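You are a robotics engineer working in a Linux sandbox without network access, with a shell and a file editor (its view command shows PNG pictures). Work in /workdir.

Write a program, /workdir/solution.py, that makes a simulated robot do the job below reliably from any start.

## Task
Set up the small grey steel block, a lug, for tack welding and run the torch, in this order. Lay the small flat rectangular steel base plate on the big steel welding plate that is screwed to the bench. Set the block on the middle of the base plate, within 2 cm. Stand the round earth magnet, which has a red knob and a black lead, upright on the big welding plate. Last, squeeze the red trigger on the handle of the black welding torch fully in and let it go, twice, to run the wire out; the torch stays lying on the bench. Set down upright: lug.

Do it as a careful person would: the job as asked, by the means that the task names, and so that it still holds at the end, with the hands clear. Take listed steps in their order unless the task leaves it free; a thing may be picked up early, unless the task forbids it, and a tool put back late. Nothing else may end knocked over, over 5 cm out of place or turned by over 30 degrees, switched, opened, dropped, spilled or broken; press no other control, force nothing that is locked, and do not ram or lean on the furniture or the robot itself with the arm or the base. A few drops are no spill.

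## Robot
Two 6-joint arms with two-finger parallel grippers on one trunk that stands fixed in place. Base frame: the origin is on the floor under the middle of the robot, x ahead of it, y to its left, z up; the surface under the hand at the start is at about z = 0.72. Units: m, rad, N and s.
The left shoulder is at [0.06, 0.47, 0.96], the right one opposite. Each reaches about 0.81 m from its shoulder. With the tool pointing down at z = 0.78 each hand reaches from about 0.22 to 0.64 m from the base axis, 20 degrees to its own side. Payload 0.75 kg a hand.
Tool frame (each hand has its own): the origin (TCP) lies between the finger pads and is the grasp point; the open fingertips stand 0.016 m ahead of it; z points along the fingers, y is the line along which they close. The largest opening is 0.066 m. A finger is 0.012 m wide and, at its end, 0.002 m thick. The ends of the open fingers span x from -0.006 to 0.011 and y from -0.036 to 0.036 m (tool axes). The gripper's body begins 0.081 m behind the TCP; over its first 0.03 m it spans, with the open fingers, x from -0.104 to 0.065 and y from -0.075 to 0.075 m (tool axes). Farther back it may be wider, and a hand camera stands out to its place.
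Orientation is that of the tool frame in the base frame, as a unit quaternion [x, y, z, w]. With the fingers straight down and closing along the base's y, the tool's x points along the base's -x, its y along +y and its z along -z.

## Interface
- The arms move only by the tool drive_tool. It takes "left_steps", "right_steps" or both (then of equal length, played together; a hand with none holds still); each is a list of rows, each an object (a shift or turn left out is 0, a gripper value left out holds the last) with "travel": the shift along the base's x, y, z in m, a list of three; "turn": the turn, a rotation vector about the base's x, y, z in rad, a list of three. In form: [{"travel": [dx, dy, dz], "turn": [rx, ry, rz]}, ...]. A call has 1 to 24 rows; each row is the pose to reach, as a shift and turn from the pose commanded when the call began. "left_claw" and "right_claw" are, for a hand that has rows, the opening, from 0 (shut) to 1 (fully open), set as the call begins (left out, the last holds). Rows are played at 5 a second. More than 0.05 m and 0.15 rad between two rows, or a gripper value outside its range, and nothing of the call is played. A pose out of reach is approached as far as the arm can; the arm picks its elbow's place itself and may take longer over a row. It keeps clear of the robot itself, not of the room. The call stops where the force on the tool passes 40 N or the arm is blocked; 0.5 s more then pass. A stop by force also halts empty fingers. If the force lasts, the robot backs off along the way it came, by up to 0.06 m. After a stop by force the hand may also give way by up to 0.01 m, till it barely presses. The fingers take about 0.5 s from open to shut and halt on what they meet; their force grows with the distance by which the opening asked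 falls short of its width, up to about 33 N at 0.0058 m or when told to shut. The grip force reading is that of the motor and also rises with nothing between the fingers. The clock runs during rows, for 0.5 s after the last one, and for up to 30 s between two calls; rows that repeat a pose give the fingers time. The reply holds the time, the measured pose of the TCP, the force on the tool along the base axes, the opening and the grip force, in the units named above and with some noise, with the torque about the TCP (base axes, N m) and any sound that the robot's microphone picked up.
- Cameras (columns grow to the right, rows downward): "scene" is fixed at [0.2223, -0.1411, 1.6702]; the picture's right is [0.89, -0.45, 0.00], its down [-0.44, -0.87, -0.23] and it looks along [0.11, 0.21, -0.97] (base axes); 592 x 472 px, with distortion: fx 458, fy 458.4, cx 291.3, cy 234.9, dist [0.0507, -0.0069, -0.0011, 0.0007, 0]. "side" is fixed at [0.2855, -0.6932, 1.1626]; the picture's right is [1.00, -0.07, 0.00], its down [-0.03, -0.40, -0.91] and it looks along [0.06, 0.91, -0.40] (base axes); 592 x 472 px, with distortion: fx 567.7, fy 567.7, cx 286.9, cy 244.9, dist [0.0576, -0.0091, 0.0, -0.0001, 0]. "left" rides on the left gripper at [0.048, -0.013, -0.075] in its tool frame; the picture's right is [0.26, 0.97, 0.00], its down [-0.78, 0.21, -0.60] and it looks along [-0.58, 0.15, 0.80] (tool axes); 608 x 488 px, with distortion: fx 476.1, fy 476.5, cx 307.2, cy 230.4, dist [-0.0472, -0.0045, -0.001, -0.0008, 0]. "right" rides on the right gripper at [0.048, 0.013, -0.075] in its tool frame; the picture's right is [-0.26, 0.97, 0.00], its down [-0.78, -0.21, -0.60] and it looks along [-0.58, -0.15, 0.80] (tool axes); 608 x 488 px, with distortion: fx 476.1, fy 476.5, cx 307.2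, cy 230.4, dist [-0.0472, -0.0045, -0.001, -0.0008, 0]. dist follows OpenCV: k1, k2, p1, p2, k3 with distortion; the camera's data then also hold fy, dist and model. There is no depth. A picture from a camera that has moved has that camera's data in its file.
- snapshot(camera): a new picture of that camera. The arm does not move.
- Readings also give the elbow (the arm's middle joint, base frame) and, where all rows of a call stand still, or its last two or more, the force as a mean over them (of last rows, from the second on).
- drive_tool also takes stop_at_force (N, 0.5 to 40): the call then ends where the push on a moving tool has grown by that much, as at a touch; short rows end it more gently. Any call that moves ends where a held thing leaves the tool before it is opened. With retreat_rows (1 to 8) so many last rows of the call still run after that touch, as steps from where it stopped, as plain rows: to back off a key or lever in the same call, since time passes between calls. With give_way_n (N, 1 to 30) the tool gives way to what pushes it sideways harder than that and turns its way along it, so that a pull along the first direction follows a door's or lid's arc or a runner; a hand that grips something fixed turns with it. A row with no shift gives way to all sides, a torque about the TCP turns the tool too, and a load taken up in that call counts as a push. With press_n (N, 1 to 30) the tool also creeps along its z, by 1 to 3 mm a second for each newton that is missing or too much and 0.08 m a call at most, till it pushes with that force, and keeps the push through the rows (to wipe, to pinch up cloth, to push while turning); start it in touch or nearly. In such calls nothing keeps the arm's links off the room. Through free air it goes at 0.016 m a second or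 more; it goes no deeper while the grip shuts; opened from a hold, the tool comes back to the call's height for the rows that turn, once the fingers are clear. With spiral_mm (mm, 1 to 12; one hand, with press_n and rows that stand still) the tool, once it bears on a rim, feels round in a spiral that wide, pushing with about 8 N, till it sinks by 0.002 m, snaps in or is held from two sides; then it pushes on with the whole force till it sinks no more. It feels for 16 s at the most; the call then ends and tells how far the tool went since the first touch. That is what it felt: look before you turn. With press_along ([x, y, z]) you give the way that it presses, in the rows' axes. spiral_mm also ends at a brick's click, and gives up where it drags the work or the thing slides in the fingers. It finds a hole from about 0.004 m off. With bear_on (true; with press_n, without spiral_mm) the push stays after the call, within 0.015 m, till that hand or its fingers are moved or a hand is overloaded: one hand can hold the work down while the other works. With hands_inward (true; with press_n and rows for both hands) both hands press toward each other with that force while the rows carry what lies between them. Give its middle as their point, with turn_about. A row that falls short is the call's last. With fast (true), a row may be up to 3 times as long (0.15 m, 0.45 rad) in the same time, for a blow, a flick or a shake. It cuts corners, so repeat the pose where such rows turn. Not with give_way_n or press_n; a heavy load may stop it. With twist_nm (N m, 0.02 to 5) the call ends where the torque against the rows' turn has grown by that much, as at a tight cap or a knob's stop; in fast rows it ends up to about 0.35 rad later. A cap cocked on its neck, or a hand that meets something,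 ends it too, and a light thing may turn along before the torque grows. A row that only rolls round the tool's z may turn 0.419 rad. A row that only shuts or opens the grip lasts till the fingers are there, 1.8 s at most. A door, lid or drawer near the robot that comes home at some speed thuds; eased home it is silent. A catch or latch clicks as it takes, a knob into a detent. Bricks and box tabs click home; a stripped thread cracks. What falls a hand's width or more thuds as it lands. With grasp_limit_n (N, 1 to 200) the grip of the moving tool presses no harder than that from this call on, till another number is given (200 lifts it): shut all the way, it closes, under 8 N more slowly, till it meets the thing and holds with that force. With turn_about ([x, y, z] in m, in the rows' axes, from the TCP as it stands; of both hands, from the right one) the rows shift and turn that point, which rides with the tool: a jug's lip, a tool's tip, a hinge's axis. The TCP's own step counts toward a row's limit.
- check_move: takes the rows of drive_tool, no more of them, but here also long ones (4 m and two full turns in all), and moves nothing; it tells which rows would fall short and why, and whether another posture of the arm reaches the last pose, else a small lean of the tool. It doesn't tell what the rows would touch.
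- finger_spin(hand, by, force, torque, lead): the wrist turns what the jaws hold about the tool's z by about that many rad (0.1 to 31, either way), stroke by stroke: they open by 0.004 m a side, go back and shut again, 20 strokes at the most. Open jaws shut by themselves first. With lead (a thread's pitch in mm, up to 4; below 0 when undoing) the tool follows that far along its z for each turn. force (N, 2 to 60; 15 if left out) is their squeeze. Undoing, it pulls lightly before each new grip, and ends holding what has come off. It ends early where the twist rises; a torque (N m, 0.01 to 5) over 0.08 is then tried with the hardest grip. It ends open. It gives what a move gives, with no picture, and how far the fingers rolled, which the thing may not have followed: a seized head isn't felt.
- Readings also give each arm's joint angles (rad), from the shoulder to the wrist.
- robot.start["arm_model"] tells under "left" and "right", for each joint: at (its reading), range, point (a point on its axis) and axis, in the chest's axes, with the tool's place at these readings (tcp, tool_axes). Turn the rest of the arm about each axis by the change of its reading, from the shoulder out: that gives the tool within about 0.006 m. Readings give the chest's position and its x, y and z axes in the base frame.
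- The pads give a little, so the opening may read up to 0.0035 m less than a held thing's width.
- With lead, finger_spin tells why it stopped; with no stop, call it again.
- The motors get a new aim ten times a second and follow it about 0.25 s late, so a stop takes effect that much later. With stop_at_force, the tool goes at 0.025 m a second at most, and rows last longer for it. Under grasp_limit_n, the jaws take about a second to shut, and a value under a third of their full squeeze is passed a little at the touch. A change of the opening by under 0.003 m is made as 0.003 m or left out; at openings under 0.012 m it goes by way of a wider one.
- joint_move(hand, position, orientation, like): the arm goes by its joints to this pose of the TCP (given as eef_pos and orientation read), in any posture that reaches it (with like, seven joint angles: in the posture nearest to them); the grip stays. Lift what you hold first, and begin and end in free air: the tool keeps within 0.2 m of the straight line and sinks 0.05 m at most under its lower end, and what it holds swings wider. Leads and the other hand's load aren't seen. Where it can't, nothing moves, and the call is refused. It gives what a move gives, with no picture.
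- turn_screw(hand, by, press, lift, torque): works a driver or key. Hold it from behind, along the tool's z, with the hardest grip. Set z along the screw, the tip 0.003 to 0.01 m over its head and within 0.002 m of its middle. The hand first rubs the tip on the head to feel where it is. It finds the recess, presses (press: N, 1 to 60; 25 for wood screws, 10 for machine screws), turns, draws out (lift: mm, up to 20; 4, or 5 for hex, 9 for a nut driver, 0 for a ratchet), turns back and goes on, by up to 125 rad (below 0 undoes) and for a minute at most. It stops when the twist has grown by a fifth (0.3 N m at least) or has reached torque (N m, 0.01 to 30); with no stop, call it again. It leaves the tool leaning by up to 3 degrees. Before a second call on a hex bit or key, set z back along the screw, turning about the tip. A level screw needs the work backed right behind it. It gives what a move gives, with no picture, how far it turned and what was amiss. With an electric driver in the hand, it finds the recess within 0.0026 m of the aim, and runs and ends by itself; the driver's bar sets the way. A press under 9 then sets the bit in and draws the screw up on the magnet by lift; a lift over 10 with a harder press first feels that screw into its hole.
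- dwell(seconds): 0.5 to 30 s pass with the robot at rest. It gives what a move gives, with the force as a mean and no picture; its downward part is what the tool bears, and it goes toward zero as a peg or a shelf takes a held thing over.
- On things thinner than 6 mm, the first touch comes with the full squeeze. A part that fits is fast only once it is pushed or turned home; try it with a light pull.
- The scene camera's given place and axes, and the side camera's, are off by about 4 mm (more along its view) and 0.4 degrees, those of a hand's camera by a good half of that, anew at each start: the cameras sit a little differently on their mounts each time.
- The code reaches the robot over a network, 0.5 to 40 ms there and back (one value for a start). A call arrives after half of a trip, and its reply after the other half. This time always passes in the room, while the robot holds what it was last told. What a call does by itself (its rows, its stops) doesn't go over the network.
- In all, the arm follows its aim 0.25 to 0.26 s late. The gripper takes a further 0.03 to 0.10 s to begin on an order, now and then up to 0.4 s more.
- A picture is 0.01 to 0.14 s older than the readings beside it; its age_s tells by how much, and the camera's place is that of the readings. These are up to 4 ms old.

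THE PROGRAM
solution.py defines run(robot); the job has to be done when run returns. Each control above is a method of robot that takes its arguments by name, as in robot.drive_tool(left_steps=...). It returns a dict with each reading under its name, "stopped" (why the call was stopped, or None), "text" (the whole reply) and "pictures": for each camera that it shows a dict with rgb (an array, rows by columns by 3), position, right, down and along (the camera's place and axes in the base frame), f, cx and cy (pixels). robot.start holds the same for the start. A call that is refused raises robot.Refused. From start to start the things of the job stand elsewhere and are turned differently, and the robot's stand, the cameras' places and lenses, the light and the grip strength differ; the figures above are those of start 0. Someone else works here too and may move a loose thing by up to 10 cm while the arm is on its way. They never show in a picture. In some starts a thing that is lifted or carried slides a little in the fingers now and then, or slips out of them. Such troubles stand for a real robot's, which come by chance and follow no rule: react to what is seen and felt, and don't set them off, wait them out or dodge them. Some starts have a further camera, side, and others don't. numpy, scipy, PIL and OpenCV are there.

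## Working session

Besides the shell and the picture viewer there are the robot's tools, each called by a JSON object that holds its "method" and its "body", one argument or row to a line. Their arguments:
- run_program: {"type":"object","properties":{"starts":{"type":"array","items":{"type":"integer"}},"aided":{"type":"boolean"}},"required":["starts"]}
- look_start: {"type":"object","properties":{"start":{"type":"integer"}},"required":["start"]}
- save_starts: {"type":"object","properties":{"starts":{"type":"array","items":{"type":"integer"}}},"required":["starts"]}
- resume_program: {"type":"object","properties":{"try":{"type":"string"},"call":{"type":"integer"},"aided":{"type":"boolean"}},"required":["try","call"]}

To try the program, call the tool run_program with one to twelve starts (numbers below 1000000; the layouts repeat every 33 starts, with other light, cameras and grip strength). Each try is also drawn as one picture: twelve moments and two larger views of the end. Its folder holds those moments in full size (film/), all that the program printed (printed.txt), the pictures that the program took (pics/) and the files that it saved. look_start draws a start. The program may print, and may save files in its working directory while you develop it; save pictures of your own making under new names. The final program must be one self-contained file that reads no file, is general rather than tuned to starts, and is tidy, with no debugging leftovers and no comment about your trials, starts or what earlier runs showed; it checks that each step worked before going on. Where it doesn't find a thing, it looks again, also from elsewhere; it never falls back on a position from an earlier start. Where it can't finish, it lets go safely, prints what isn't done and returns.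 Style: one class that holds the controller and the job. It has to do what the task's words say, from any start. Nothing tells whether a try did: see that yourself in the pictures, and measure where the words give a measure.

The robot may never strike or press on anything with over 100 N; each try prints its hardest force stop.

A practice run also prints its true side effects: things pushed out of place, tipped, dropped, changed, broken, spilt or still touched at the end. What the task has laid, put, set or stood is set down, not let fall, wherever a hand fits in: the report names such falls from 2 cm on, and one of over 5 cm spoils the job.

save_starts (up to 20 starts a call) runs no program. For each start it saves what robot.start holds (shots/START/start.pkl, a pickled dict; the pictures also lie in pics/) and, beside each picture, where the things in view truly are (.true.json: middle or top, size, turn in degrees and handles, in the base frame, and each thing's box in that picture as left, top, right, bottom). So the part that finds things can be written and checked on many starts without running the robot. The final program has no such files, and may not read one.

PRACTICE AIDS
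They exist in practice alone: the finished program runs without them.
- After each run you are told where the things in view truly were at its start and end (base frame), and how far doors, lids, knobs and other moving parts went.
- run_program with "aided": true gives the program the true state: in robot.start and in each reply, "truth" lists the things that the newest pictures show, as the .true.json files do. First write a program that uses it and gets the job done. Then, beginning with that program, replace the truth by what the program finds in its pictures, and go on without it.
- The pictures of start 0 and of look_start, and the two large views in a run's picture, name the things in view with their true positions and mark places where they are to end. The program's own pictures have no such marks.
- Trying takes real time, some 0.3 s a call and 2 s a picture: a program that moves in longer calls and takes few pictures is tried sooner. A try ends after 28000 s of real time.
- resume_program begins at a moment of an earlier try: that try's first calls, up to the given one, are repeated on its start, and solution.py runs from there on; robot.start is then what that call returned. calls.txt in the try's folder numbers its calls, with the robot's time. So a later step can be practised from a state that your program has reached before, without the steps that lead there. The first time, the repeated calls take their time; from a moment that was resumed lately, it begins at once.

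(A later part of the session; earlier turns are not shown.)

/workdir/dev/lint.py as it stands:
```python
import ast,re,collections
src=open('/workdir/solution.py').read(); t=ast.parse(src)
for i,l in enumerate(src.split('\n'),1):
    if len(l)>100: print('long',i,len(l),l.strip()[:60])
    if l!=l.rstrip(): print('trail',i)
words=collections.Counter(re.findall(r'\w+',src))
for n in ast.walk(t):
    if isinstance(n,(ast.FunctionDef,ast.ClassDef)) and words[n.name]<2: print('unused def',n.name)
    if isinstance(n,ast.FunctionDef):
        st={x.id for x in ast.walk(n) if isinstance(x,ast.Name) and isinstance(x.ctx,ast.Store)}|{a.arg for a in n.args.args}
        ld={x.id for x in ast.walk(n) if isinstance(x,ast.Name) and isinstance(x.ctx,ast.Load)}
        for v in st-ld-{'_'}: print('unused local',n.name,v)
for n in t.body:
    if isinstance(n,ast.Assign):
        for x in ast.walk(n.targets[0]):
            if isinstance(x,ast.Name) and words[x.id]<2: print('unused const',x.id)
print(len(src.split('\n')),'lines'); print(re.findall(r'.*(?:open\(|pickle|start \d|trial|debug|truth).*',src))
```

```bash
cd /workdir/dev; for f in p1 p1b p2 p3; do diff old11/$f.py $f.py; done; cat p1.py p1b.py p2.py p3.py > ../solution.py; python lint.py; awk 'length>100' ../solution.py; cat p1.py p1b.py p2.py p3.py dbg0.py > ../solution.py
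```

```text
24a25,26
> MAGNET_FALLEN = (0.074, 0.05, 0.05)   # on its rim, with the knob over its middle
> MAGNETS = (MAGNET, MAGNET_FALLEN)
121a124,126
>     if size == MAGNET_FALLEN:
>         knob = circles((0.012, -0.009), (0.016, -0.005), (0.016, 0.005), (0.012, 0.009))
>         return [("red", knob[:, ::-1] + 0.025 * UP)]
23,24c23,25
<     if size == MAGNET:
<         return [(1.15 - np.linalg.norm(np.subtract(patch.size[:2], (0.035, 0.032))) / 0.04,
---
>     if size in MAGNETS:
>         height, shape = (0.038, (0.035, 0.032)) if size == MAGNET else (0.025, (0.035, 0.021))
>         return [(1.15 - np.linalg.norm(np.subtract(patch.size[:2], shape)) / 0.04,
26c27
<                 for patch in red_patches(view, level + 0.038)]
---
>                 for patch in red_patches(view, level + height)]
41a43,58
> def search_red(view, thing, radius):
>     """The likely poses of the torch or the magnet, by the largest red patch near where it was."""
>     middles = {MAGNET: (0, 0, 0.038), MAGNET_FALLEN: (0, 0, 0.025), TORCH_HANDLE: (0, -0.016, 0.02)}
>     middle, poses = to_base(thing, middles[thing.size]), [(thing.yaw, thing.size)]
>     if thing.size in MAGNETS and radius > 0.05:
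>         turns = thing.yaw + np.radians(np.arange(-80, 81, 20))
>         poses = [(thing.yaw, MAGNET)] + [(yaw, MAGNET_FALLEN) for yaw in turns]
>     for pixels in sorted(red_outlines(view), key=cv2.contourArea, reverse=True):
>         ray = rays(view, cv2.minAreaRect(pixels)[0])[0]
>         spot = view.pos + ray * (ray @ (middle - view.pos)) / (ray @ ray)
>         if np.linalg.norm(spot - middle) < radius:
>             feet = [spot - about(2, yaw) @ middles[size] for yaw, size in poses]
>             return [thing_at(foot, foot[2], *pose) for foot, pose in zip(feet, poses)]
>     return []
> 
> 
43c60
<     """The likely places of a thing within a radius of where it was; a lug may have toppled."""
---
>     """The likely poses of a thing within a radius of where it was; it may have toppled."""
45,53c62,63
<     if size in (MAGNET, TORCH_HANDLE):
<         middle = to_base(thing, [0, 0, 0.038] if size == MAGNET else [0, -0.016, 0.02])
<         found = []
<         for pixels in red_outlines(view):
<             ray = rays(view, cv2.minAreaRect(pixels)[0])[0]
<             foot = thing.foot + view.pos + ray * (ray @ (middle - view.pos)) / (ray @ ray) - middle
<             if np.linalg.norm(foot - thing.foot) < radius:
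<                 found.append((cv2.contourArea(pixels), thing_at(foot, foot[2], thing.yaw, size)))
<         return [likeliest(found, 0)]
---
>     if size in (*MAGNETS, TORCH_HANDLE):
>         return search_red(view, thing, radius)
67,68c77
<     radius = max(radius, 0.012 * by_lines, 0.025 * (thing.size == MAGNET))
<     spread = (0.01, 0.01, 0.006, 0.03, 0.03, 0.001 if thing.size == MAGNET else 0.1)
---
>     radius = max(radius, 0.012 * by_lines, 0.025 * (thing.size in MAGNETS))
70a80
>         spread = (0.01, 0.01, 0.006, 0.03, 0.03, 0.001 if guess.size == MAGNET else 0.1)
74a85,86
>         if seen.size == MAGNET_FALLEN:   # this outline also fits an upright knob, which goes first
>             share = 0.38 + share / 4
225a226,227
>     if size == MAGNET_FALLEN:
>         return 0.004, 0.025, turns, 1.0
5c5
< GRIP_WIDTHS = {BASE_PLATE: (0.0555, 0.0615), MAGNET: (0.027, 0.041)}
---
> GRIP_WIDTHS = {BASE_PLATE: (0.0555, 0.0615), MAGNET: (0.027, 0.041), MAGNET_FALLEN: (0.027, 0.041)}
156c156
<     def set_fingers(self, hand, opening):
---
>     def set_fingers(self, hand, opening, force=200):
158c158,159
<         self.play(hand, [(np.zeros(3), np.zeros(3))] * 3, **{f"{hand}_claw": opening})
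---
>         self.play(hand, [(np.zeros(3), np.zeros(3))] * 3, grasp_limit_n=force,
>                   **{f"{hand}_claw": opening})
325a327,330
>     def doubts(self, thing):
>         """How many attempts have failed at the place where a thing seems to be."""
>         return sum(np.linalg.norm(pose[:2] - thing.foot[:2]) < 0.02 for _, pose in self.failures)
> 
328,329c333
<         doubts = sum(np.linalg.norm(pose[:2] - thing.foot[:2]) < 0.02 for _, pose in self.failures)
<         credit = -0.1 * (thing.size != kind) - 0.05 * min(doubts, 2) * from_afar
---
>         credit = -0.1 * (thing.size != kind) - 0.05 * min(self.doubts(thing), 2) * from_afar
344c348
<         sizes = LUGS if kind == LUG and self.failures else (kind,)
---
>         sizes = {LUG: LUGS, MAGNET: MAGNETS}.get(kind, (kind,)) if self.failures else (kind,)
378c382
<         """Find a thing. The scene camera's word will do, save for a lug that has been handled."""
---
>         """Find a thing. The scene camera's word will do, save for one that may have toppled."""
380c384,386
<         if thing and not (kind == LUG and (self.failures or last and on_steel(last))):
---
>         unsure = {LUG: self.failures or last and on_steel(last),
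>                   MAGNET: thing and (thing.size != kind or self.doubts(thing))}
>         if thing and not unsure.get(kind):
429c435
<             return grasp_pose(MAGNET, thing.foot, thing.yaw + turn, lean)
---
>             return grasp_pose(thing.size, thing.foot, thing.yaw + turn, lean)
456c462
<         approach = self.approach_knob if thing.size == MAGNET else self.approach
---
>         approach = self.approach_knob if thing.size in MAGNETS else self.approach
505c511,514
<         self.touch_down(hand, place)
---
>         if thing.size == MAGNET_FALLEN:
>             self.swing_upright(hand, place)
>         else:
>             self.touch_down(hand, place)
510a520,521
>         if kind == MAGNET and on_steel(goal):
>             self.hold_flat(hand)
512a524,541
>     def swing_upright(self, hand, place):
>         """In a light pinch a fallen magnet swings so far that it rights itself when let go."""
>         self.move(hand, raised(place, 0.022), 0.004, stride=0.006)
>         with contextlib.suppress(Setback):
>             self.set_fingers(hand, 0.0, force=3)
> 
>     def hold_flat(self, hand):
>         """Slide the fingers down the knob onto the magnet's foot, and part them a little there.
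> 
>         Otherwise its lead may tip it and draw it off before it clings.
>         """
>         ajar, self.arms[hand].carrying = (self.width(hand) + 0.004) / OPENING, None
>         low = raised(self.pose(hand), -0.024)
>         with contextlib.suppress(Setback):
>             self.set_fingers(hand, 0.0, force=5)
>             self.drive(hand, [low], touching=True, stride=0.006)
>         self.set_fingers(hand, ajar)
> 
567c596,598
<         self.end_slide(hand)
---
>         self.drive(hand, [self.pose(hand)], sliding=True)
>         self.hold_flat(hand)
>         self.let_go(hand)
642c673
<         if kind == MAGNET and on_steel(thing):
---
>         if thing.size == MAGNET and on_steel(thing):
652a684,685
>         if thing.size == MAGNET_FALLEN:   # it is stood up on the bench first
>             plan.cost = np.inf
655c688,689
<             onward = onward_costs(thing.size, stages, feet, prices, room, tip) + detour[:, None]
---
>             size = thing.size if tip else kind
>             onward = onward_costs(size, stages, feet, prices, room, tip) + detour[:, None]
734a769,770
>         if thing.size != kind:
>             return False
unused def __init__
1620 lines
[]
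```

{"method": "run_program", "body": {
  "starts": [509,511,501,515,499,508,517,520,510,513,516,542]
}}

```text
start 509: the program ran to its end; ended at 903 s after 267 calls; force stops 0; side effects: none; picture: runs/073_start509/film.png
truly, at the start (base frame, m): steel base plate middle [0.269, -0.064, 0.724], turned 62.0 degrees; welding plate top [0.6, 0.29, 0.732], turned -90.0 degrees; steel lug middle [0.346, 0.179, 0.735], turned -171.0 degrees; steel base plate top top [0.269, -0.064, 0.728], turned 62.0 degrees; earth magnet middle [0.6, -0.049, 0.743], turned -21.0 degrees; torch trigger middle [0.494, -0.157, 0.735], slid to -0.0 (shut 0.0, open 0.005); welding torch middle [0.485, -0.136, 0.735], turned -90.0 degrees; bench grinder start button middle [0.622, -0.199, 0.765], slid to -0.0 (shut 0.0, open 0.005); bench grinder stop button middle [0.622, -0.243, 0.765], slid to -0.0 (shut 0.0, open 0.005); earth lead middle [0.603, -0.232, 0.738]; drive wheel middle [0.7, -0.115, 0.85], turned to 0.0 degrees (shut 0.0, open 360.0)
truly, at the end (base frame, m): steel base plate middle [0.541, 0.36, 0.736], turned 77.0 degrees; welding plate top [0.6, 0.29, 0.732], turned -90.0 degrees; steel lug middle [0.548, 0.351, 0.755], turned -132.0 degrees; steel base plate top top [0.541, 0.36, 0.74], turned 77.0 degrees; earth magnet middle [0.535, 0.181, 0.755], turned 19.0 degrees; torch trigger middle [0.484, -0.156, 0.735], slid to -0.0 (shut 0.0, open 0.005)
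truly, parts that move: torch trigger slides from 0 (shut) to 5 (open) mm: -0 at the start, -0 to 5.1 on the way, -0 at the end; bench grinder start button slides from 0 (shut) to 5 (open) mm: -0 at the start, -0 to -0 on the way, -0 at the end; bench grinder stop button slides from 0 (shut) to 5 (open) mm: -0 at the start, -0 to -0 on the way, -0 at the end; drive wheel turns from 0 (shut) to 360 (open) degrees: 0 at the start, 0 to 0 on the way, 0 at the end; bench scale tare button slides from 0 (shut) to 2 (open) mm: -0 at the start, -0 to -0 on the way, -0 at the end; welder power switch turns from 0 (shut) to 90 (open) degrees: 90 at the start, 90 to 90 on the way, 90 at the end; current dial turns from -60 (shut) to 60 (open) degrees: 0 at the start, 0 to 0 on the way, 0 at the end; trigger mode switch turns from 0 (shut) to 90 (open) degrees: 0 at the start, 0 to 0 on the way, 0 at the end
The job is done.
real 843 calls 267 clock 903.3

start 511: the program ran to its end; ended at 827 s after 236 calls; force stops 1, the hardest at 40 N; side effects: none; picture: runs/073_start511/film.png
truly, at the start (base frame, m): steel base plate middle [0.286, 0.053, 0.724], turned -86.0 degrees; welding plate top [0.65, 0.24, 0.732], turned -90.0 degrees; steel lug middle [0.427, 0.246, 0.735], turned 153.0 degrees; steel base plate top top [0.286, 0.053, 0.728], turned -86.0 degrees; earth magnet middle [0.624, -0.145, 0.743], turned -90.0 degrees; torch trigger middle [0.544, -0.207, 0.735], slid to -0.0 (shut 0.0, open 0.005); welding torch middle [0.535, -0.186, 0.735], turned -90.0 degrees
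truly, at the end (base frame, m): steel base plate middle [0.594, 0.344, 0.736], turned -40.0 degrees; welding plate top [0.65, 0.24, 0.732], turned -90.0 degrees; steel lug middle [0.594, 0.344, 0.755], turned 160.0 degrees; steel base plate top top [0.594, 0.344, 0.74], turned -40.0 degrees; earth magnet middle [0.572, 0.128, 0.755], turned -72.0 degrees; torch trigger middle [0.532, -0.207, 0.735], slid to -0.0 (shut 0.0, open 0.005)
truly, parts that move: torch trigger slides from 0 (shut) to 5 (open) mm: -0 at the start, -0 to 5.1 on the way, -0 at the end; bench scale tare button slides from 0 (shut) to 2 (open) mm: -0 at the start, -0 to -0 on the way, -0 at the end; bench grinder start button slides from 0 (shut) to 5 (open) mm: -0 at the start, -0 to -0 on the way, -0 at the end; drive wheel turns from 0 (shut) to 360 (open) degrees: 0 at the start, 0 to 0 on the way, 0 at the end; bench grinder stop button slides from 0 (shut) to 5 (open) mm: -0 at the start, -0 to -0 on the way, -0 at the end; welder power switch turns from 0 (shut) to 90 (open) degrees: 90 at the start, 90 to 90 on the way, 90 at the end; current dial turns from -60 (shut) to 60 (open) degrees: 0 at the start, 0 to 0 on the way, 0 at the end; trigger mode switch turns from 0 (shut) to 90 (open) degrees: 0 at the start, 0 to 0 on the way, 0 at the end
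The job is done.
real 785 calls 236 clock 827.2

start 501: the program ran to its end; ended at 312 s after 117 calls; force stops 0; side effects: none; picture: runs/073_start501/film.png
truly, at the start (base frame, m): steel base plate middle [0.302, 0.034, 0.724], turned 116.0 degrees; welding plate top [0.55, 0.24, 0.732], turned -90.0 degrees; steel lug middle [0.289, 0.268, 0.735], turned 158.0 degrees; steel base plate top top [0.302, 0.034, 0.728], turned 116.0 degrees; earth magnet middle [0.578, -0.012, 0.743], turned -68.0 degrees; torch trigger middle [0.444, -0.206, 0.735], slid to -0.0 (shut 0.0, open 0.005); welding torch middle [0.435, -0.186, 0.735], turned -90.0 degrees; bench grinder start button middle [0.572, -0.249, 0.765], slid to -0.0 (shut 0.0, open 0.005); drive wheel middle [0.65, -0.165, 0.85], turned to 0.0 degrees (shut 0.0, open 360.0); pliers middle [0.552, 0.477, 0.728], turned 5.0 degrees; bench grinder stop button middle [0.572, -0.293, 0.765], slid to -0.0 (shut 0.0, open 0.005)
truly, at the end (base frame, m): steel base plate middle [0.493, 0.314, 0.736], turned 112.0 degrees; welding plate top [0.55, 0.24, 0.732], turned -90.0 degrees; steel lug middle [0.491, 0.319, 0.755], turned 163.0 degrees; steel base plate top top [0.493, 0.314, 0.74], turned 112.0 degrees; earth magnet middle [0.463, 0.108, 0.755], turned -35.0 degrees; torch trigger middle [0.441, -0.206, 0.735], slid to -0.0 (shut 0.0, open 0.005)
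truly, parts that move: torch trigger slides from 0 (shut) to 5 (open) mm: -0 at the start, -0 to 5.1 on the way, -0 at the end; bench grinder start button slides from 0 (shut) to 5 (open) mm: -0 at the start, -0 to -0 on the way, -0 at the end; drive wheel turns from 0 (shut) to 360 (open) degrees: 0 at the start, 0 to 0 on the way, 0 at the end; bench grinder stop button slides from 0 (shut) to 5 (open) mm: -0 at the start, -0 to -0 on the way, -0 at the end; current dial turns from -60 (shut) to 60 (open) degrees: 0 at the start, 0 to 0 on the way, 0 at the end; trigger mode switch turns from 0 (shut) to 90 (open) degrees: 0 at the start, 0 to 0 on the way, 0 at the end
The job is done.
real 336 calls 117 clock 311.9

start 515: the program ran to its end; ended at 819 s after 234 calls; force stops 1, the hardest at 40 N; side effects: none; picture: runs/073_start515/film.png
truly, at the start (base frame, m): steel base plate middle [0.28, 0.037, 0.724], turned 33.0 degrees; welding plate top [0.65, 0.24, 0.732], turned -90.0 degrees; steel lug middle [0.266, 0.302, 0.735], turned -46.0 degrees; steel base plate top top [0.28, 0.037, 0.728], turned 33.0 degrees; earth magnet middle [0.64, -0.105, 0.743], turned 175.0 degrees; torch trigger middle [0.544, -0.207, 0.735], slid to -0.0 (shut 0.0, open 0.005); welding torch middle [0.535, -0.186, 0.735], turned -90.0 degrees; earth lead middle [0.583, -0.306, 0.749]; bench grinder start button middle [0.672, -0.249, 0.765], slid to -0.0 (shut 0.0, open 0.005); bench grinder stop button middle [0.672, -0.293, 0.765], slid to -0.0 (shut 0.0, open 0.005); drive wheel middle [0.75, -0.165, 0.85], turned to 0.0 degrees (shut 0.0, open 360.0); pliers middle [0.652, 0.477, 0.728], turned 5.0 degrees
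truly, at the end (base frame, m): steel base plate middle [0.592, 0.312, 0.736], turned -14.0 degrees; welding plate top [0.65, 0.24, 0.732], turned -90.0 degrees; steel lug middle [0.592, 0.309, 0.755], turned -174.0 degrees; steel base plate top top [0.592, 0.312, 0.74], turned -14.0 degrees; earth magnet middle [0.564, 0.154, 0.755], turned -124.0 degrees; torch trigger middle [0.534, -0.207, 0.735], slid to -0.0 (shut 0.0, open 0.005)
truly, parts that move: torch trigger slides from 0 (shut) to 5 (open) mm: -0 at the start, -0 to 5 on the way, -0 at the end; bench grinder start button slides from 0 (shut) to 5 (open) mm: -0 at the start, -0 to -0 on the way, -0 at the end; bench grinder stop button slides from 0 (shut) to 5 (open) mm: -0 at the start, -0 to -0 on the way, -0 at the end; drive wheel turns from 0 (shut) to 360 (open) degrees: 0 at the start, 0 to 0 on the way, 0 at the end; bench scale tare button slides from 0 (shut) to 2 (open) mm: -0 at the start, -0 to -0 on the way, -0 at the end
The job is done.
real 757 calls 234 clock 819.1

start 499: the program ran to its end; ended at 579 s after 171 calls; force stops 1, the hardest at 40 N; side effects: none; picture: runs/073_start499/film.png
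truly, at the start (base frame, m): steel base plate middle [0.341, -0.061, 0.724], turned 73.0 degrees; welding plate top [0.6, 0.19, 0.732], turned -90.0 degrees; steel lug middle [0.229, 0.235, 0.735], turned -94.0 degrees; steel base plate top top [0.341, -0.061, 0.728], turned 73.0 degrees; earth magnet middle [0.591, -0.057, 0.743], turned 64.0 degrees; torch trigger middle [0.494, -0.256, 0.735], slid to -0.0 (shut 0.0, open 0.005); welding torch middle [0.485, -0.236, 0.735], turned -90.0 degrees; pliers middle [0.602, 0.427, 0.728], turned 5.0 degrees; drive wheel middle [0.7, -0.215, 0.85], turned to 0.0 degrees (shut 0.0, open 360.0); bench grinder start button middle [0.622, -0.299, 0.765], slid to -0.0 (shut 0.0, open 0.005); bench grinder stop button middle [0.622, -0.343, 0.765], slid to -0.0 (shut 0.0, open 0.005)
truly, at the end (base frame, m): steel base plate middle [0.548, 0.263, 0.736], turned 108.0 degrees; welding plate top [0.6, 0.19, 0.732], turned -90.0 degrees; steel lug middle [0.551, 0.269, 0.755], turned 8.0 degrees; steel base plate top top [0.548, 0.263, 0.74], turned 108.0 degrees; earth magnet middle [0.528, 0.063, 0.755], turned 70.0 degrees; torch trigger middle [0.492, -0.256, 0.735], slid to -0.0 (shut 0.0, open 0.005)
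truly, parts that move: torch trigger slides from 0 (shut) to 5 (open) mm: -0 at the start, -0 to 5.1 on the way, -0 at the end; drive wheel turns from 0 (shut) to 360 (open) degrees: 0 at the start, 0 to 0 on the way, 0 at the end; bench grinder start button slides from 0 (shut) to 5 (open) mm: -0 at the start, -0 to -0 on the way, -0 at the end; bench grinder stop button slides from 0 (shut) to 5 (open) mm: -0 at the start, -0 to -0 on the way, -0 at the end; bench scale tare button slides from 0 (shut) to 2 (open) mm: -0 at the start, -0 to -0 on the way, -0 at the end
The job is done.
real 532 calls 171 clock 579.2

start 508: the program ran to its end; ended at 417 s after 152 calls; force stops 0; side effects: none; picture: runs/073_start508/film.png
truly, at the start (base frame, m): steel base plate middle [0.285, -0.126, 0.724], turned -15.0 degrees; welding plate top [0.55, 0.24, 0.732], turned -90.0 degrees; steel lug middle [0.345, 0.262, 0.735], turned -109.0 degrees; steel base plate top top [0.285, -0.126, 0.728], turned -15.0 degrees; earth magnet middle [0.553, 0.005, 0.743], turned 6.0 degrees; torch trigger middle [0.444, -0.207, 0.735], slid to -0.0 (shut 0.0, open 0.005); welding torch middle [0.435, -0.186, 0.735], turned -90.0 degrees; drive wheel middle [0.65, -0.165, 0.85], turned to 0.0 degrees (shut 0.0, open 360.0); bench grinder start button middle [0.572, -0.249, 0.765], slid to -0.0 (shut 0.0, open 0.005); bench grinder stop button middle [0.572, -0.293, 0.765], slid to -0.0 (shut 0.0, open 0.005); pliers middle [0.552, 0.477, 0.728], turned 5.0 degrees; earth lead middle [0.577, -0.324, 0.727]; wire brush middle [0.535, 0.565, 0.74], turned 0.0 degrees; quench pot middle [0.785, -0.075, 0.773], turned -90.0 degrees; angle iron offcut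 middle [0.775, 0.15, 0.735], turned -96.0 degrees
truly, at the end (base frame, m): steel base plate middle [0.49, 0.317, 0.736], turned -39.0 degrees; welding plate top [0.55, 0.24, 0.732], turned -90.0 degrees; steel lug middle [0.495, 0.319, 0.755], turned -120.0 degrees; steel base plate top top [0.49, 0.317, 0.74], turned -39.0 degrees; earth magnet middle [0.48, 0.128, 0.755], turned 3.0 degrees; torch trigger middle [0.443, -0.206, 0.735], slid to -0.0 (shut 0.0, open 0.005)
truly, parts that move: torch trigger slides from 0 (shut) to 5 (open) mm: -0 at the start, -0 to 5 on the way, -0 at the end; drive wheel turns from 0 (shut) to 360 (open) degrees: 0 at the start, 0 to 0 on the way, 0 at the end; bench grinder start button slides from 0 (shut) to 5 (open) mm: -0 at the start, -0 to -0 on the way, -0 at the end; bench grinder stop button slides from 0 (shut) to 5 (open) mm: -0 at the start, -0 to -0 on the way, -0 at the end; welder power switch turns from 0 (shut) to 90 (open) degrees: 90 at the start, 90 to 90 on the way, 90 at the end
The job is done.
real 414 calls 152 clock 417.2

start 517: the program ran to its end; ended at 413 s after 141 calls; force stops 1, the hardest at 40 N; side effects: none; picture: runs/073_start517/film.png
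truly, at the start (base frame, m): steel base plate middle [0.242, 0.053, 0.724], turned -77.0 degrees; welding plate top [0.55, 0.19, 0.732], turned -90.0 degrees; steel lug middle [0.27, 0.166, 0.735], turned 88.0 degrees; steel base plate top top [0.242, 0.053, 0.728], turned -77.0 degrees; earth magnet middle [0.578, -0.137, 0.743], turned -49.0 degrees; torch trigger middle [0.444, -0.257, 0.735], slid to -0.0 (shut 0.0, open 0.005); welding torch middle [0.435, -0.236, 0.735], turned -90.0 degrees; drive wheel middle [0.65, -0.215, 0.85], turned to 0.0 degrees (shut 0.0, open 360.0); bench grinder start button middle [0.572, -0.299, 0.765], slid to -0.0 (shut 0.0, open 0.005); bench grinder stop button middle [0.572, -0.343, 0.765], slid to -0.0 (shut 0.0, open 0.005); earth lead middle [0.541, -0.423, 0.736]; pliers middle [0.552, 0.427, 0.728], turned 5.0 degrees; quench pot middle [0.785, -0.125, 0.773], turned -90.0 degrees
truly, at the end (base frame, m): steel base plate middle [0.495, 0.258, 0.736], turned -83.0 degrees; welding plate top [0.55, 0.19, 0.732], turned -90.0 degrees; steel lug middle [0.492, 0.257, 0.755], turned 86.0 degrees; steel base plate top top [0.495, 0.258, 0.74], turned -83.0 degrees; earth magnet middle [0.464, 0.067, 0.755], turned -8.0 degrees; torch trigger middle [0.435, -0.256, 0.735], slid to -0.0 (shut 0.0, open 0.005)
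truly, parts that move: torch trigger slides from 0 (shut) to 5 (open) mm: -0 at the start, -0 to 5 on the way, -0 at the end; drive wheel turns from 0 (shut) to 360 (open) degrees: 0 at the start, 0 to 0 on the way, 0 at the end; bench grinder start button slides from 0 (shut) to 5 (open) mm: -0 at the start, -0 to -0 on the way, -0 at the end; bench grinder stop button slides from 0 (shut) to 5 (open) mm: -0 at the start, -0 to -0 on the way, -0 at the end; welder power switch turns from 0 (shut) to 90 (open) degrees: 90 at the start, 90 to 90 on the way, 90 at the end; current dial turns from -60 (shut) to 60 (open) degrees: 0 at the start, 0 to 0 on the way, 0 at the end; trigger mode switch turns from 0 (shut) to 90 (open) degrees: 0 at the start, 0 to 0 on the way, 0 at the end
The job is done.
real 400 calls 141 clock 412.8

start 520: the program ran to its end; ended at 516 s after 153 calls; force stops 1, the hardest at 40 N; side effects: none; picture: runs/073_start520/film.png
truly, at the start (base frame, m): steel base plate middle [0.395, -0.007, 0.724], turned -22.0 degrees; welding plate top [0.6, 0.19, 0.732], turned -90.0 degrees; steel lug middle [0.253, 0.069, 0.735], turned -49.0 degrees; steel base plate top top [0.395, -0.007, 0.728], turned -22.0 degrees; earth magnet middle [0.598, -0.062, 0.743], turned 21.0 degrees; torch trigger middle [0.494, -0.257, 0.735], slid to -0.0 (shut 0.0, open 0.005); welding torch middle [0.485, -0.236, 0.735], turned -90.0 degrees; drive wheel middle [0.7, -0.215, 0.85], turned to 0.0 degrees (shut 0.0, open 360.0); bench grinder start button middle [0.622, -0.299, 0.765], slid to -0.0 (shut 0.0, open 0.005); pliers middle [0.602, 0.427, 0.728], turned 5.0 degrees; bench grinder stop button middle [0.622, -0.343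, 0.765], slid to -0.0 (shut 0.0, open 0.005)
truly, at the end (base frame, m): steel base plate middle [0.541, 0.265, 0.736], turned -45.0 degrees; welding plate top [0.6, 0.19, 0.732], turned -90.0 degrees; steel lug middle [0.54, 0.273, 0.755], turned -146.0 degrees; steel base plate top top [0.541, 0.265, 0.74], turned -45.0 degrees; earth magnet middle [0.506, 0.071, 0.755], turned 20.0 degrees; torch trigger middle [0.491, -0.257, 0.735], slid to -0.0 (shut 0.0, open 0.005)
truly, parts that move: torch trigger slides from 0 (shut) to 5 (open) mm: -0 at the start, -0 to 5.1 on the way, -0 at the end; drive wheel turns from 0 (shut) to 360 (open) degrees: 0 at the start, 0 to 0 on the way, 0 at the end; bench grinder start button slides from 0 (shut) to 5 (open) mm: -0 at the start, -0 to -0 on the way, -0 at the end; bench grinder stop button slides from 0 (shut) to 5 (open) mm: -0 at the start, -0 to -0 on the way, -0 at the end; bench scale tare button slides from 0 (shut) to 2 (open) mm: -0 at the start, -0 to -0 on the way, -0 at the end; welder power switch turns from 0 (shut) to 90 (open) degrees: 90 at the start, 90 to 90 on the way, 90 at the end
The job is done.
real 443 calls 153 clock 515.9

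start 510: the program ran to its end; ended at 560 s after 219 calls; force stops 5, the hardest at 44 N; side effects: none; picture: runs/073_start510/film.png
truly, at the start (base frame, m): steel base plate middle [0.262, 0.166, 0.724], turned 80.0 degrees; welding plate top [0.55, 0.29, 0.732], turned -90.0 degrees; steel lug middle [0.353, 0.365, 0.735], turned -87.0 degrees; steel base plate top top [0.262, 0.166, 0.728], turned 80.0 degrees; earth magnet middle [0.558, -0.035, 0.743], turned 30.0 degrees; torch trigger middle [0.444, -0.157, 0.735], slid to -0.0 (shut 0.0, open 0.005); welding torch middle [0.435, -0.136, 0.735], turned -90.0 degrees; bench grinder start button middle [0.572, -0.199, 0.765], slid to -0.0 (shut 0.0, open 0.005); earth lead middle [0.554, -0.214, 0.733]; drive wheel middle [0.65, -0.115, 0.85], turned to 0.0 degrees (shut 0.0, open 360.0); bench grinder stop button middle [0.572, -0.243, 0.765], slid to -0.0 (shut 0.0, open 0.005); pliers middle [0.552, 0.527, 0.728], turned 5.0 degrees
truly, at the end (base frame, m): steel base plate middle [0.487, 0.357, 0.736], turned 81.0 degrees; welding plate top [0.55, 0.29, 0.732], turned -90.0 degrees; steel lug middle [0.489, 0.36, 0.755], turned -90.0 degrees; steel base plate top top [0.487, 0.357, 0.74], turned 81.0 degrees; earth magnet middle [0.469, 0.163, 0.755], turned 58.0 degrees; torch trigger middle [0.44, -0.156, 0.735], slid to -0.0 (shut 0.0, open 0.005)
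truly, parts that move: torch trigger slides from 0 (shut) to 5 (open) mm: -0 at the start, -0 to 5.1 on the way, -0 at the end; bench grinder start button slides from 0 (shut) to 5 (open) mm: -0 at the start, -0 to -0 on the way, -0 at the end; drive wheel turns from 0 (shut) to 360 (open) degrees: 0 at the start, 0 to 0 on the way, 0 at the end; bench grinder stop button slides from 0 (shut) to 5 (open) mm: -0 at the start, -0 to -0 on the way, -0 at the end; bench scale tare button slides from 0 (shut) to 2 (open) mm: -0 at the start, -0 to -0 on the way, -0 at the end
The job is done.
real 567 calls 219 clock 560.2

start 513: the program ran to its end; ended at 810 s after 227 calls; force stops 1, the hardest at 40 N; side effects: none; picture: runs/073_start513/film.png
truly, at the start (base frame, m): steel base plate middle [0.263, -0.102, 0.724], turned -140.0 degrees; welding plate top [0.6, 0.19, 0.732], turned -90.0 degrees; steel lug middle [0.4, 0.042, 0.735], turned 85.0 degrees; steel base plate top top [0.263, -0.102, 0.728], turned -140.0 degrees; earth magnet middle [0.591, -0.1, 0.743], turned 92.0 degrees; torch trigger middle [0.494, -0.256, 0.735], slid to -0.0 (shut 0.0, open 0.005); welding torch middle [0.485, -0.236, 0.735], turned -90.0 degrees; earth lead middle [0.574, -0.312, 0.73]; bench grinder start button middle [0.622, -0.299, 0.765], slid to -0.0 (shut 0.0, open 0.005); drive wheel middle [0.7, -0.215, 0.85], turned to 0.0 degrees (shut 0.0, open 360.0); bench grinder stop button middle [0.622, -0.343, 0.765], slid to -0.0 (shut 0.0, open 0.005)
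truly, at the end (base frame, m): steel base plate middle [0.546, 0.264, 0.736], turned 139.0 degrees; welding plate top [0.6, 0.19, 0.732], turned -90.0 degrees; steel lug middle [0.55, 0.268, 0.755], turned 99.0 degrees; steel base plate top top [0.546, 0.264, 0.74], turned 139.0 degrees; earth magnet middle [0.519, 0.074, 0.755], turned 112.0 degrees; torch trigger middle [0.492, -0.256, 0.735], slid to -0.0 (shut 0.0, open 0.005)
truly, parts that move: torch trigger slides from 0 (shut) to 5 (open) mm: -0 at the start, -0 to 5.1 on the way, -0 at the end; bench grinder start button slides from 0 (shut) to 5 (open) mm: -0 at the start, -0 to -0 on the way, -0 at the end; drive wheel turns from 0 (shut) to 360 (open) degrees: 0 at the start, 0 to 0 on the way, 0 at the end; bench grinder stop button slides from 0 (shut) to 5 (open) mm: -0 at the start, -0 to -0 on the way, -0 at the end; bench scale tare button slides from 0 (shut) to 2 (open) mm: -0 at the start, -0 to -0 on the way, -0 at the end
The job is done.
real 696 calls 227 clock 810.1

start 516: the program ran to its end; ended at 390 s after 155 calls; force stops 2, the hardest at 40 N; side effects: none; picture: runs/073_start516/film.png
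truly, at the start (base frame, m): steel base plate middle [0.24, 0.15, 0.724], turned 18.0 degrees; welding plate top [0.55, 0.29, 0.732], turned -90.0 degrees; steel lug middle [0.337, 0.284, 0.735], turned 69.0 degrees; steel base plate top top [0.24, 0.15, 0.728], turned 18.0 degrees; earth magnet middle [0.55, 0.046, 0.743], turned -10.0 degrees; torch trigger middle [0.444, -0.157, 0.735], slid to -0.0 (shut 0.0, open 0.005); pliers middle [0.552, 0.527, 0.728], turned 5.0 degrees; welding torch middle [0.435, -0.136, 0.735], turned -90.0 degrees; drive wheel middle [0.65, -0.115, 0.85], turned to 0.0 degrees (shut 0.0, open 360.0); wire brush middle [0.535, 0.615, 0.74], turned 0.0 degrees; bench grinder start button middle [0.572, -0.199, 0.765], slid to -0.0 (shut 0.0, open 0.005); bench grinder stop button middle [0.572, -0.243, 0.765], slid to -0.0 (shut 0.0, open 0.005); earth lead middle [0.573, -0.29, 0.727]; angle iron offcut middle [0.775, 0.2, 0.735], turned -96.0 degrees
truly, at the end (base frame, m): steel base plate middle [0.49, 0.326, 0.736], turned 17.0 degrees; welding plate top [0.55, 0.29, 0.732], turned -90.0 degrees; steel lug middle [0.494, 0.325, 0.755], turned 68.0 degrees; steel base plate top top [0.49, 0.326, 0.74], turned 17.0 degrees; earth magnet middle [0.536, 0.145, 0.755], turned -20.0 degrees; torch trigger middle [0.434, -0.157, 0.735], slid to -0.0 (shut 0.0, open 0.005)
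truly, parts that move: torch trigger slides from 0 (shut) to 5 (open) mm: -0 at the start, -0 to 5 on the way, -0 at the end; drive wheel turns from 0 (shut) to 360 (open) degrees: 0 at the start, 0 to 0 on the way, 0 at the end; bench grinder start button slides from 0 (shut) to 5 (open) mm: -0 at the start, -0 to -0 on the way, -0 at the end; bench grinder stop button slides from 0 (shut) to 5 (open) mm: -0 at the start, -0 to -0 on the way, -0 at the end; welder power switch turns from 0 (shut) to 90 (open) degrees: 90 at the start, 90 to 90 on the way, 90 at the end; current dial turns from -60 (shut) to 60 (open) degrees: 0 at the start, 0 to 0 on the way, 0 at the end
The job is done.
real 400 calls 155 clock 389.6

start 542: the program ran to its end; ended at 779 s after 227 calls; force stops 0; side effects: none; picture: runs/073_start542/film.png
truly, at the start (base frame, m): steel base plate middle [0.269, -0.064, 0.724], turned 62.0 degrees; welding plate top [0.6, 0.29, 0.732], turned -90.0 degrees; steel lug middle [0.346, 0.179, 0.735], turned -171.0 degrees; steel base plate top top [0.269, -0.064, 0.728], turned 62.0 degrees; earth magnet middle [0.6, -0.049, 0.743], turned -21.0 degrees; torch trigger middle [0.494, -0.157, 0.735], slid to -0.0 (shut 0.0, open 0.005); welding torch middle [0.485, -0.136, 0.735], turned -90.0 degrees; bench grinder start button middle [0.622, -0.199, 0.765], slid to -0.0 (shut 0.0, open 0.005); bench grinder stop button middle [0.622, -0.243, 0.765], slid to -0.0 (shut 0.0, open 0.005); earth lead middle [0.603, -0.232, 0.738]; pliers middle [0.602, 0.527, 0.728], turned 5.0 degrees; drive wheel middle [0.7, -0.115, 0.85], turned to 0.0 degrees (shut 0.0, open 360.0); wire brush middle [0.585, 0.615, 0.74],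 turned 0.0 degrees; welder power switch middle [0.579, -0.506, 0.841], turned to 90.0 degrees (shut 0.0, open 90.0); angle iron offcut middle [0.825, 0.2, 0.735], turned -96.0 degrees
truly, at the end (base frame, m): steel base plate middle [0.49, 0.187, 0.736], turned 60.0 degrees; welding plate top [0.6, 0.29, 0.732], turned -90.0 degrees; steel lug middle [0.495, 0.176, 0.755], turned -172.0 degrees; steel base plate top top [0.49, 0.187, 0.74], turned 60.0 degrees; earth magnet middle [0.586, 0.202, 0.755], turned 54.0 degrees; torch trigger middle [0.473, -0.154, 0.735], slid to -0.0 (shut 0.0, open 0.005)
truly, parts that move: torch trigger slides from 0 (shut) to 5 (open) mm: -0 at the start, -0 to 5 on the way, -0 at the end; bench grinder start button slides from 0 (shut) to 5 (open) mm: -0 at the start, -0 to -0 on the way, -0 at the end; bench grinder stop button slides from 0 (shut) to 5 (open) mm: -0 at the start, -0 to -0 on the way, -0 at the end; drive wheel turns from 0 (shut) to 360 (open) degrees: 0 at the start, 0 to 0 on the way, 0 at the end; welder power switch turns from 0 (shut) to 90 (open) degrees: 90 at the start, 90 to 90 on the way, 90 at the end
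The job is done.
real 756 calls 227 clock 779.3
```

```bash
cd /workdir; cat dev/p1.py dev/p1b.py dev/p2.py dev/p3.py > solution.py; for d in runs/073_*; do echo "== $d"; grep -n "Setback" $d/trace.txt | cut -c1-150; grep -A3 "fingers 0.0 w .* grip [3-9]\.[0-9] " $d/trace.txt | cut -c1-150 | grep -v "fingers 1.0"; done
```

```text
== runs/073_start499
  #129 fingers 0.0 w 31.5 grip 7.0 at (511.9,62.2,775.5) 30.1 50.2 None
  #131 t455.5 r to (511.7,62.6,751.5) 30.3 50.1 err [ 2.4  3.4 12.7] [0.2 1.1] F[-11. -16.  17.] w31.2 touch
  #132 fingers 0.5333333333333332 w 35.1 grip 0.0 at (514.8,66.3,765.2) 30.6 51.4 None
== runs/073_start501
  #83 fingers 0.0 w 31.5 grip 7.6 at (464.1,111.0,781.4) 0.4 50.2 None
  #84 t233.2 l to (463.8,111.2,757.7) 0.4 50.2 err [ 5.7 -4.9 15.6] [0.1 1.5] F[-10.  11.  16.] w30.4 touch
  #85 fingers 0.5318181818181817 w 35.3 grip 0.1 at (470.6,106.2,773.5) 0.5 51.9 None
== runs/073_start508
  #118 fingers 0.0 w 31.6 grip 5.8 at (460.6,112.9,771.6) 0.2 50.3 None
  #119 t340.0 l to (459.6,112.2,747.9) -0.3 50.4 err [6.6 0.6 9.8] [0.5 0.9] F[ 1. -2.  2.] w28.9 touch
  #120 fingers 0.5318181818181817 w 34.8 grip 0.1 at (466.3,112.5,757.9) 0.2 51.3 None
== runs/073_start509
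48:Setback: the left hand stopped in row 8 (left hand): the held thing left the tool; the commanded pose is now the measured one.
  #200 fingers 0.0 w 31.4 grip 6.2 at (518.0,186.4,774.5) -40.3 11.0 None
  #202 t663.7 l to (518.1,186.5,751.2) -40.3 11.1 err [ 9.  -3.3 21.5] [-0.1  2.3] F[-2. -2. 19.] w31.4 touch
  #203 fingers 0.5318181818181817 w 35.9 grip 1.5 at (527.6,183.5,771.9) -40.2 13.6 None
== runs/073_start510
19:Setback: the left hand stopped in row 6 (left hand): the force on the tool passed its limit at 40 N (the readings are from after the stop); the com
39:Setback: the left hand stopped in row 6 (left hand): the force on the tool passed its limit at 40 N (the readings are from after the stop); the com
59:Setback: the left hand stopped in row 6 (left hand): the force on the tool passed its limit at 40 N (the readings are from after the stop); the com
81:Setback: the left hand stopped in row 1 (left hand): the force on the tool passed its limit at 44 N (the readings are from after the stop); the com
  #185 fingers 0.0 w 31.7 grip 7.2 at (460.2,156.4,774.4) 10.3 41.1 None
  #186 t474.9 l to (459.3,157.0,750.4) 10.5 40.8 err [ 6.8 -4.7 18.6] [-0.5  1.5] F[-13.  12.  22.] w31.7 touch
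  #187 fingers 0.5333333333333332 w 35.5 grip 0.0 at (465.8,151.4,769.2) 9.9 42.5 None
== runs/073_start511
39:Setback: the hand does not see the thing as it was.
  #186 fingers 0.0 w 32.0 grip 6.9 at (552.6,138.3,768.5) 169.2 -30.4 None
  #188 t645.3 l to (551.8,136.5,744.3) 169.7 -30.1 err [ 8.4 -0.8 21.3] [-0.4 -2.1] F[-12.  10.  20.] w31.6 touch
  #189 fingers 0.5393939393939394 w 35.7 grip 0.1 at (560.1,135.2,766.0) 169.3 -32.2 None
== runs/073_start513
13:Setback: the hand does not see the thing as it was.
83:Setback: the hand does not see the thing as it was.
95:Setback: the hand does not see the thing as it was.
108:Setback: the hand does not see the thing as it was.
  #186 fingers 0.0 w 31.5 grip 6.5 at (514.4,63.9,776.6) 30.1 49.9 None
  #188 t678.7 r to (514.2,64.0,752.7) 30.0 49.9 err [ 7.3  2.  18.5] [-0.2  1.4] F[-13. -21.  22.] w31.5 touch
  #189 fingers 0.5348484848484848 w 35.5 grip 0.1 at (521.6,66.3,772.3) 29.6 51.3 None
== runs/073_start515
19:Setback: the left hand stopped in row 6 (left hand): the held thing left the tool; the commanded pose is now the measured one.
  #182 fingers 0.0 w 31.8 grip 6.6 at (552.3,174.7,772.9) 170.0 -20.2 None
  #184 t634.3 l to (552.3,174.7,748.9) 169.6 -20.2 err [ 7.1 -5.2 21.6] [ 0.3 -2.4] F[-12.   8.  23.] w31.8 touch
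  #185 fingers 0.5363636363636364 w 35.7 grip 0.1 at (560.2,169.5,770.3) 170.0 -22.8 None
== runs/073_start516
14:Setback: the left hand stopped in row 1 (left hand): the force on the tool passed its limit at 40 N (the readings are from after the stop); the com
36:Setback: the left hand stopped in row 6 (left hand): the held thing left the tool; the commanded pose is now the measured one.
131:Setback: the left hand stopped in row 2 (left hand): the force on the tool passed its limit at 40 N (the readings are from after the stop); the co
  #116 fingers 0.0 w 31.6 grip 6.0 at (521.8,156.1,772.4) -79.8 40.6 None
  #117 t301.3 l to (521.4,156.3,748.5) -79.5 40.8 err [ 9.2 -6.  22.4] [0.1 2.2] F[-14.   8.  20.] w31.6 touch
Setback: the left hand stopped in row 2 (left hand): the force on the tool passed its limit at 40 N (the readings are from after the stop); the comman
== runs/073_start517
  #101 fingers 0.0 w 31.6 grip 5.8 at (457.4,58.5,778.8) 30.0 49.5 None
  #103 t299.2 r to (457.5,58.6,755.0) 29.9 49.6 err [ 2.4  2.  10.7] [0.3 0.8] F[-10. -16.  19.] w30.8 touch
  #104 fingers 0.5363636363636364 w 35.8 grip 0.0 at (460.2,60.7,766.2) 30.0 50.6 None
== runs/073_start520
  #114 fingers 0.0 w 31.6 grip 5.4 at (505.1,62.2,772.9) 30.0 50.4 None
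  #115 t406.6 r to (504.0,63.2,748.9) 30.2 50.4 err [ 3.3 -0.3 15.8] [0.  0.7] F[ 1. -2.  3.] w28.9 touch
  #116 fingers 0.5333333333333332 w 35.1 grip 0.1 at (507.0,63.1,764.8) 30.2 51.1 None
== runs/073_start542
22:Setback: the left hand stopped in row 20 (left hand): the held thing left the tool; the commanded pose is now the measured one.
115:Setback: the left hand stopped in row 16 (left hand): the arm was blocked (hand on something outside); the commanded pose is now the measured one.
118:Setback: the left hand stopped in row 23 (left hand): the arm was blocked (hand on something outside); the commanded pose is now the measured one.
121:Setback: the left hand stopped in row 22 (left hand): the arm was blocked (hand on something outside); the commanded pose is now the measured one.
```

```bash
cd /workdir; cat dev/p1.py dev/p1b.py dev/p2.py dev/p3.py | diff - solution.py && echo same; wc -l solution.py; ls runs | tail -5
```

```text
same
1619 solution.py
073_start515
073_start516
073_start517
073_start520
073_start542
```

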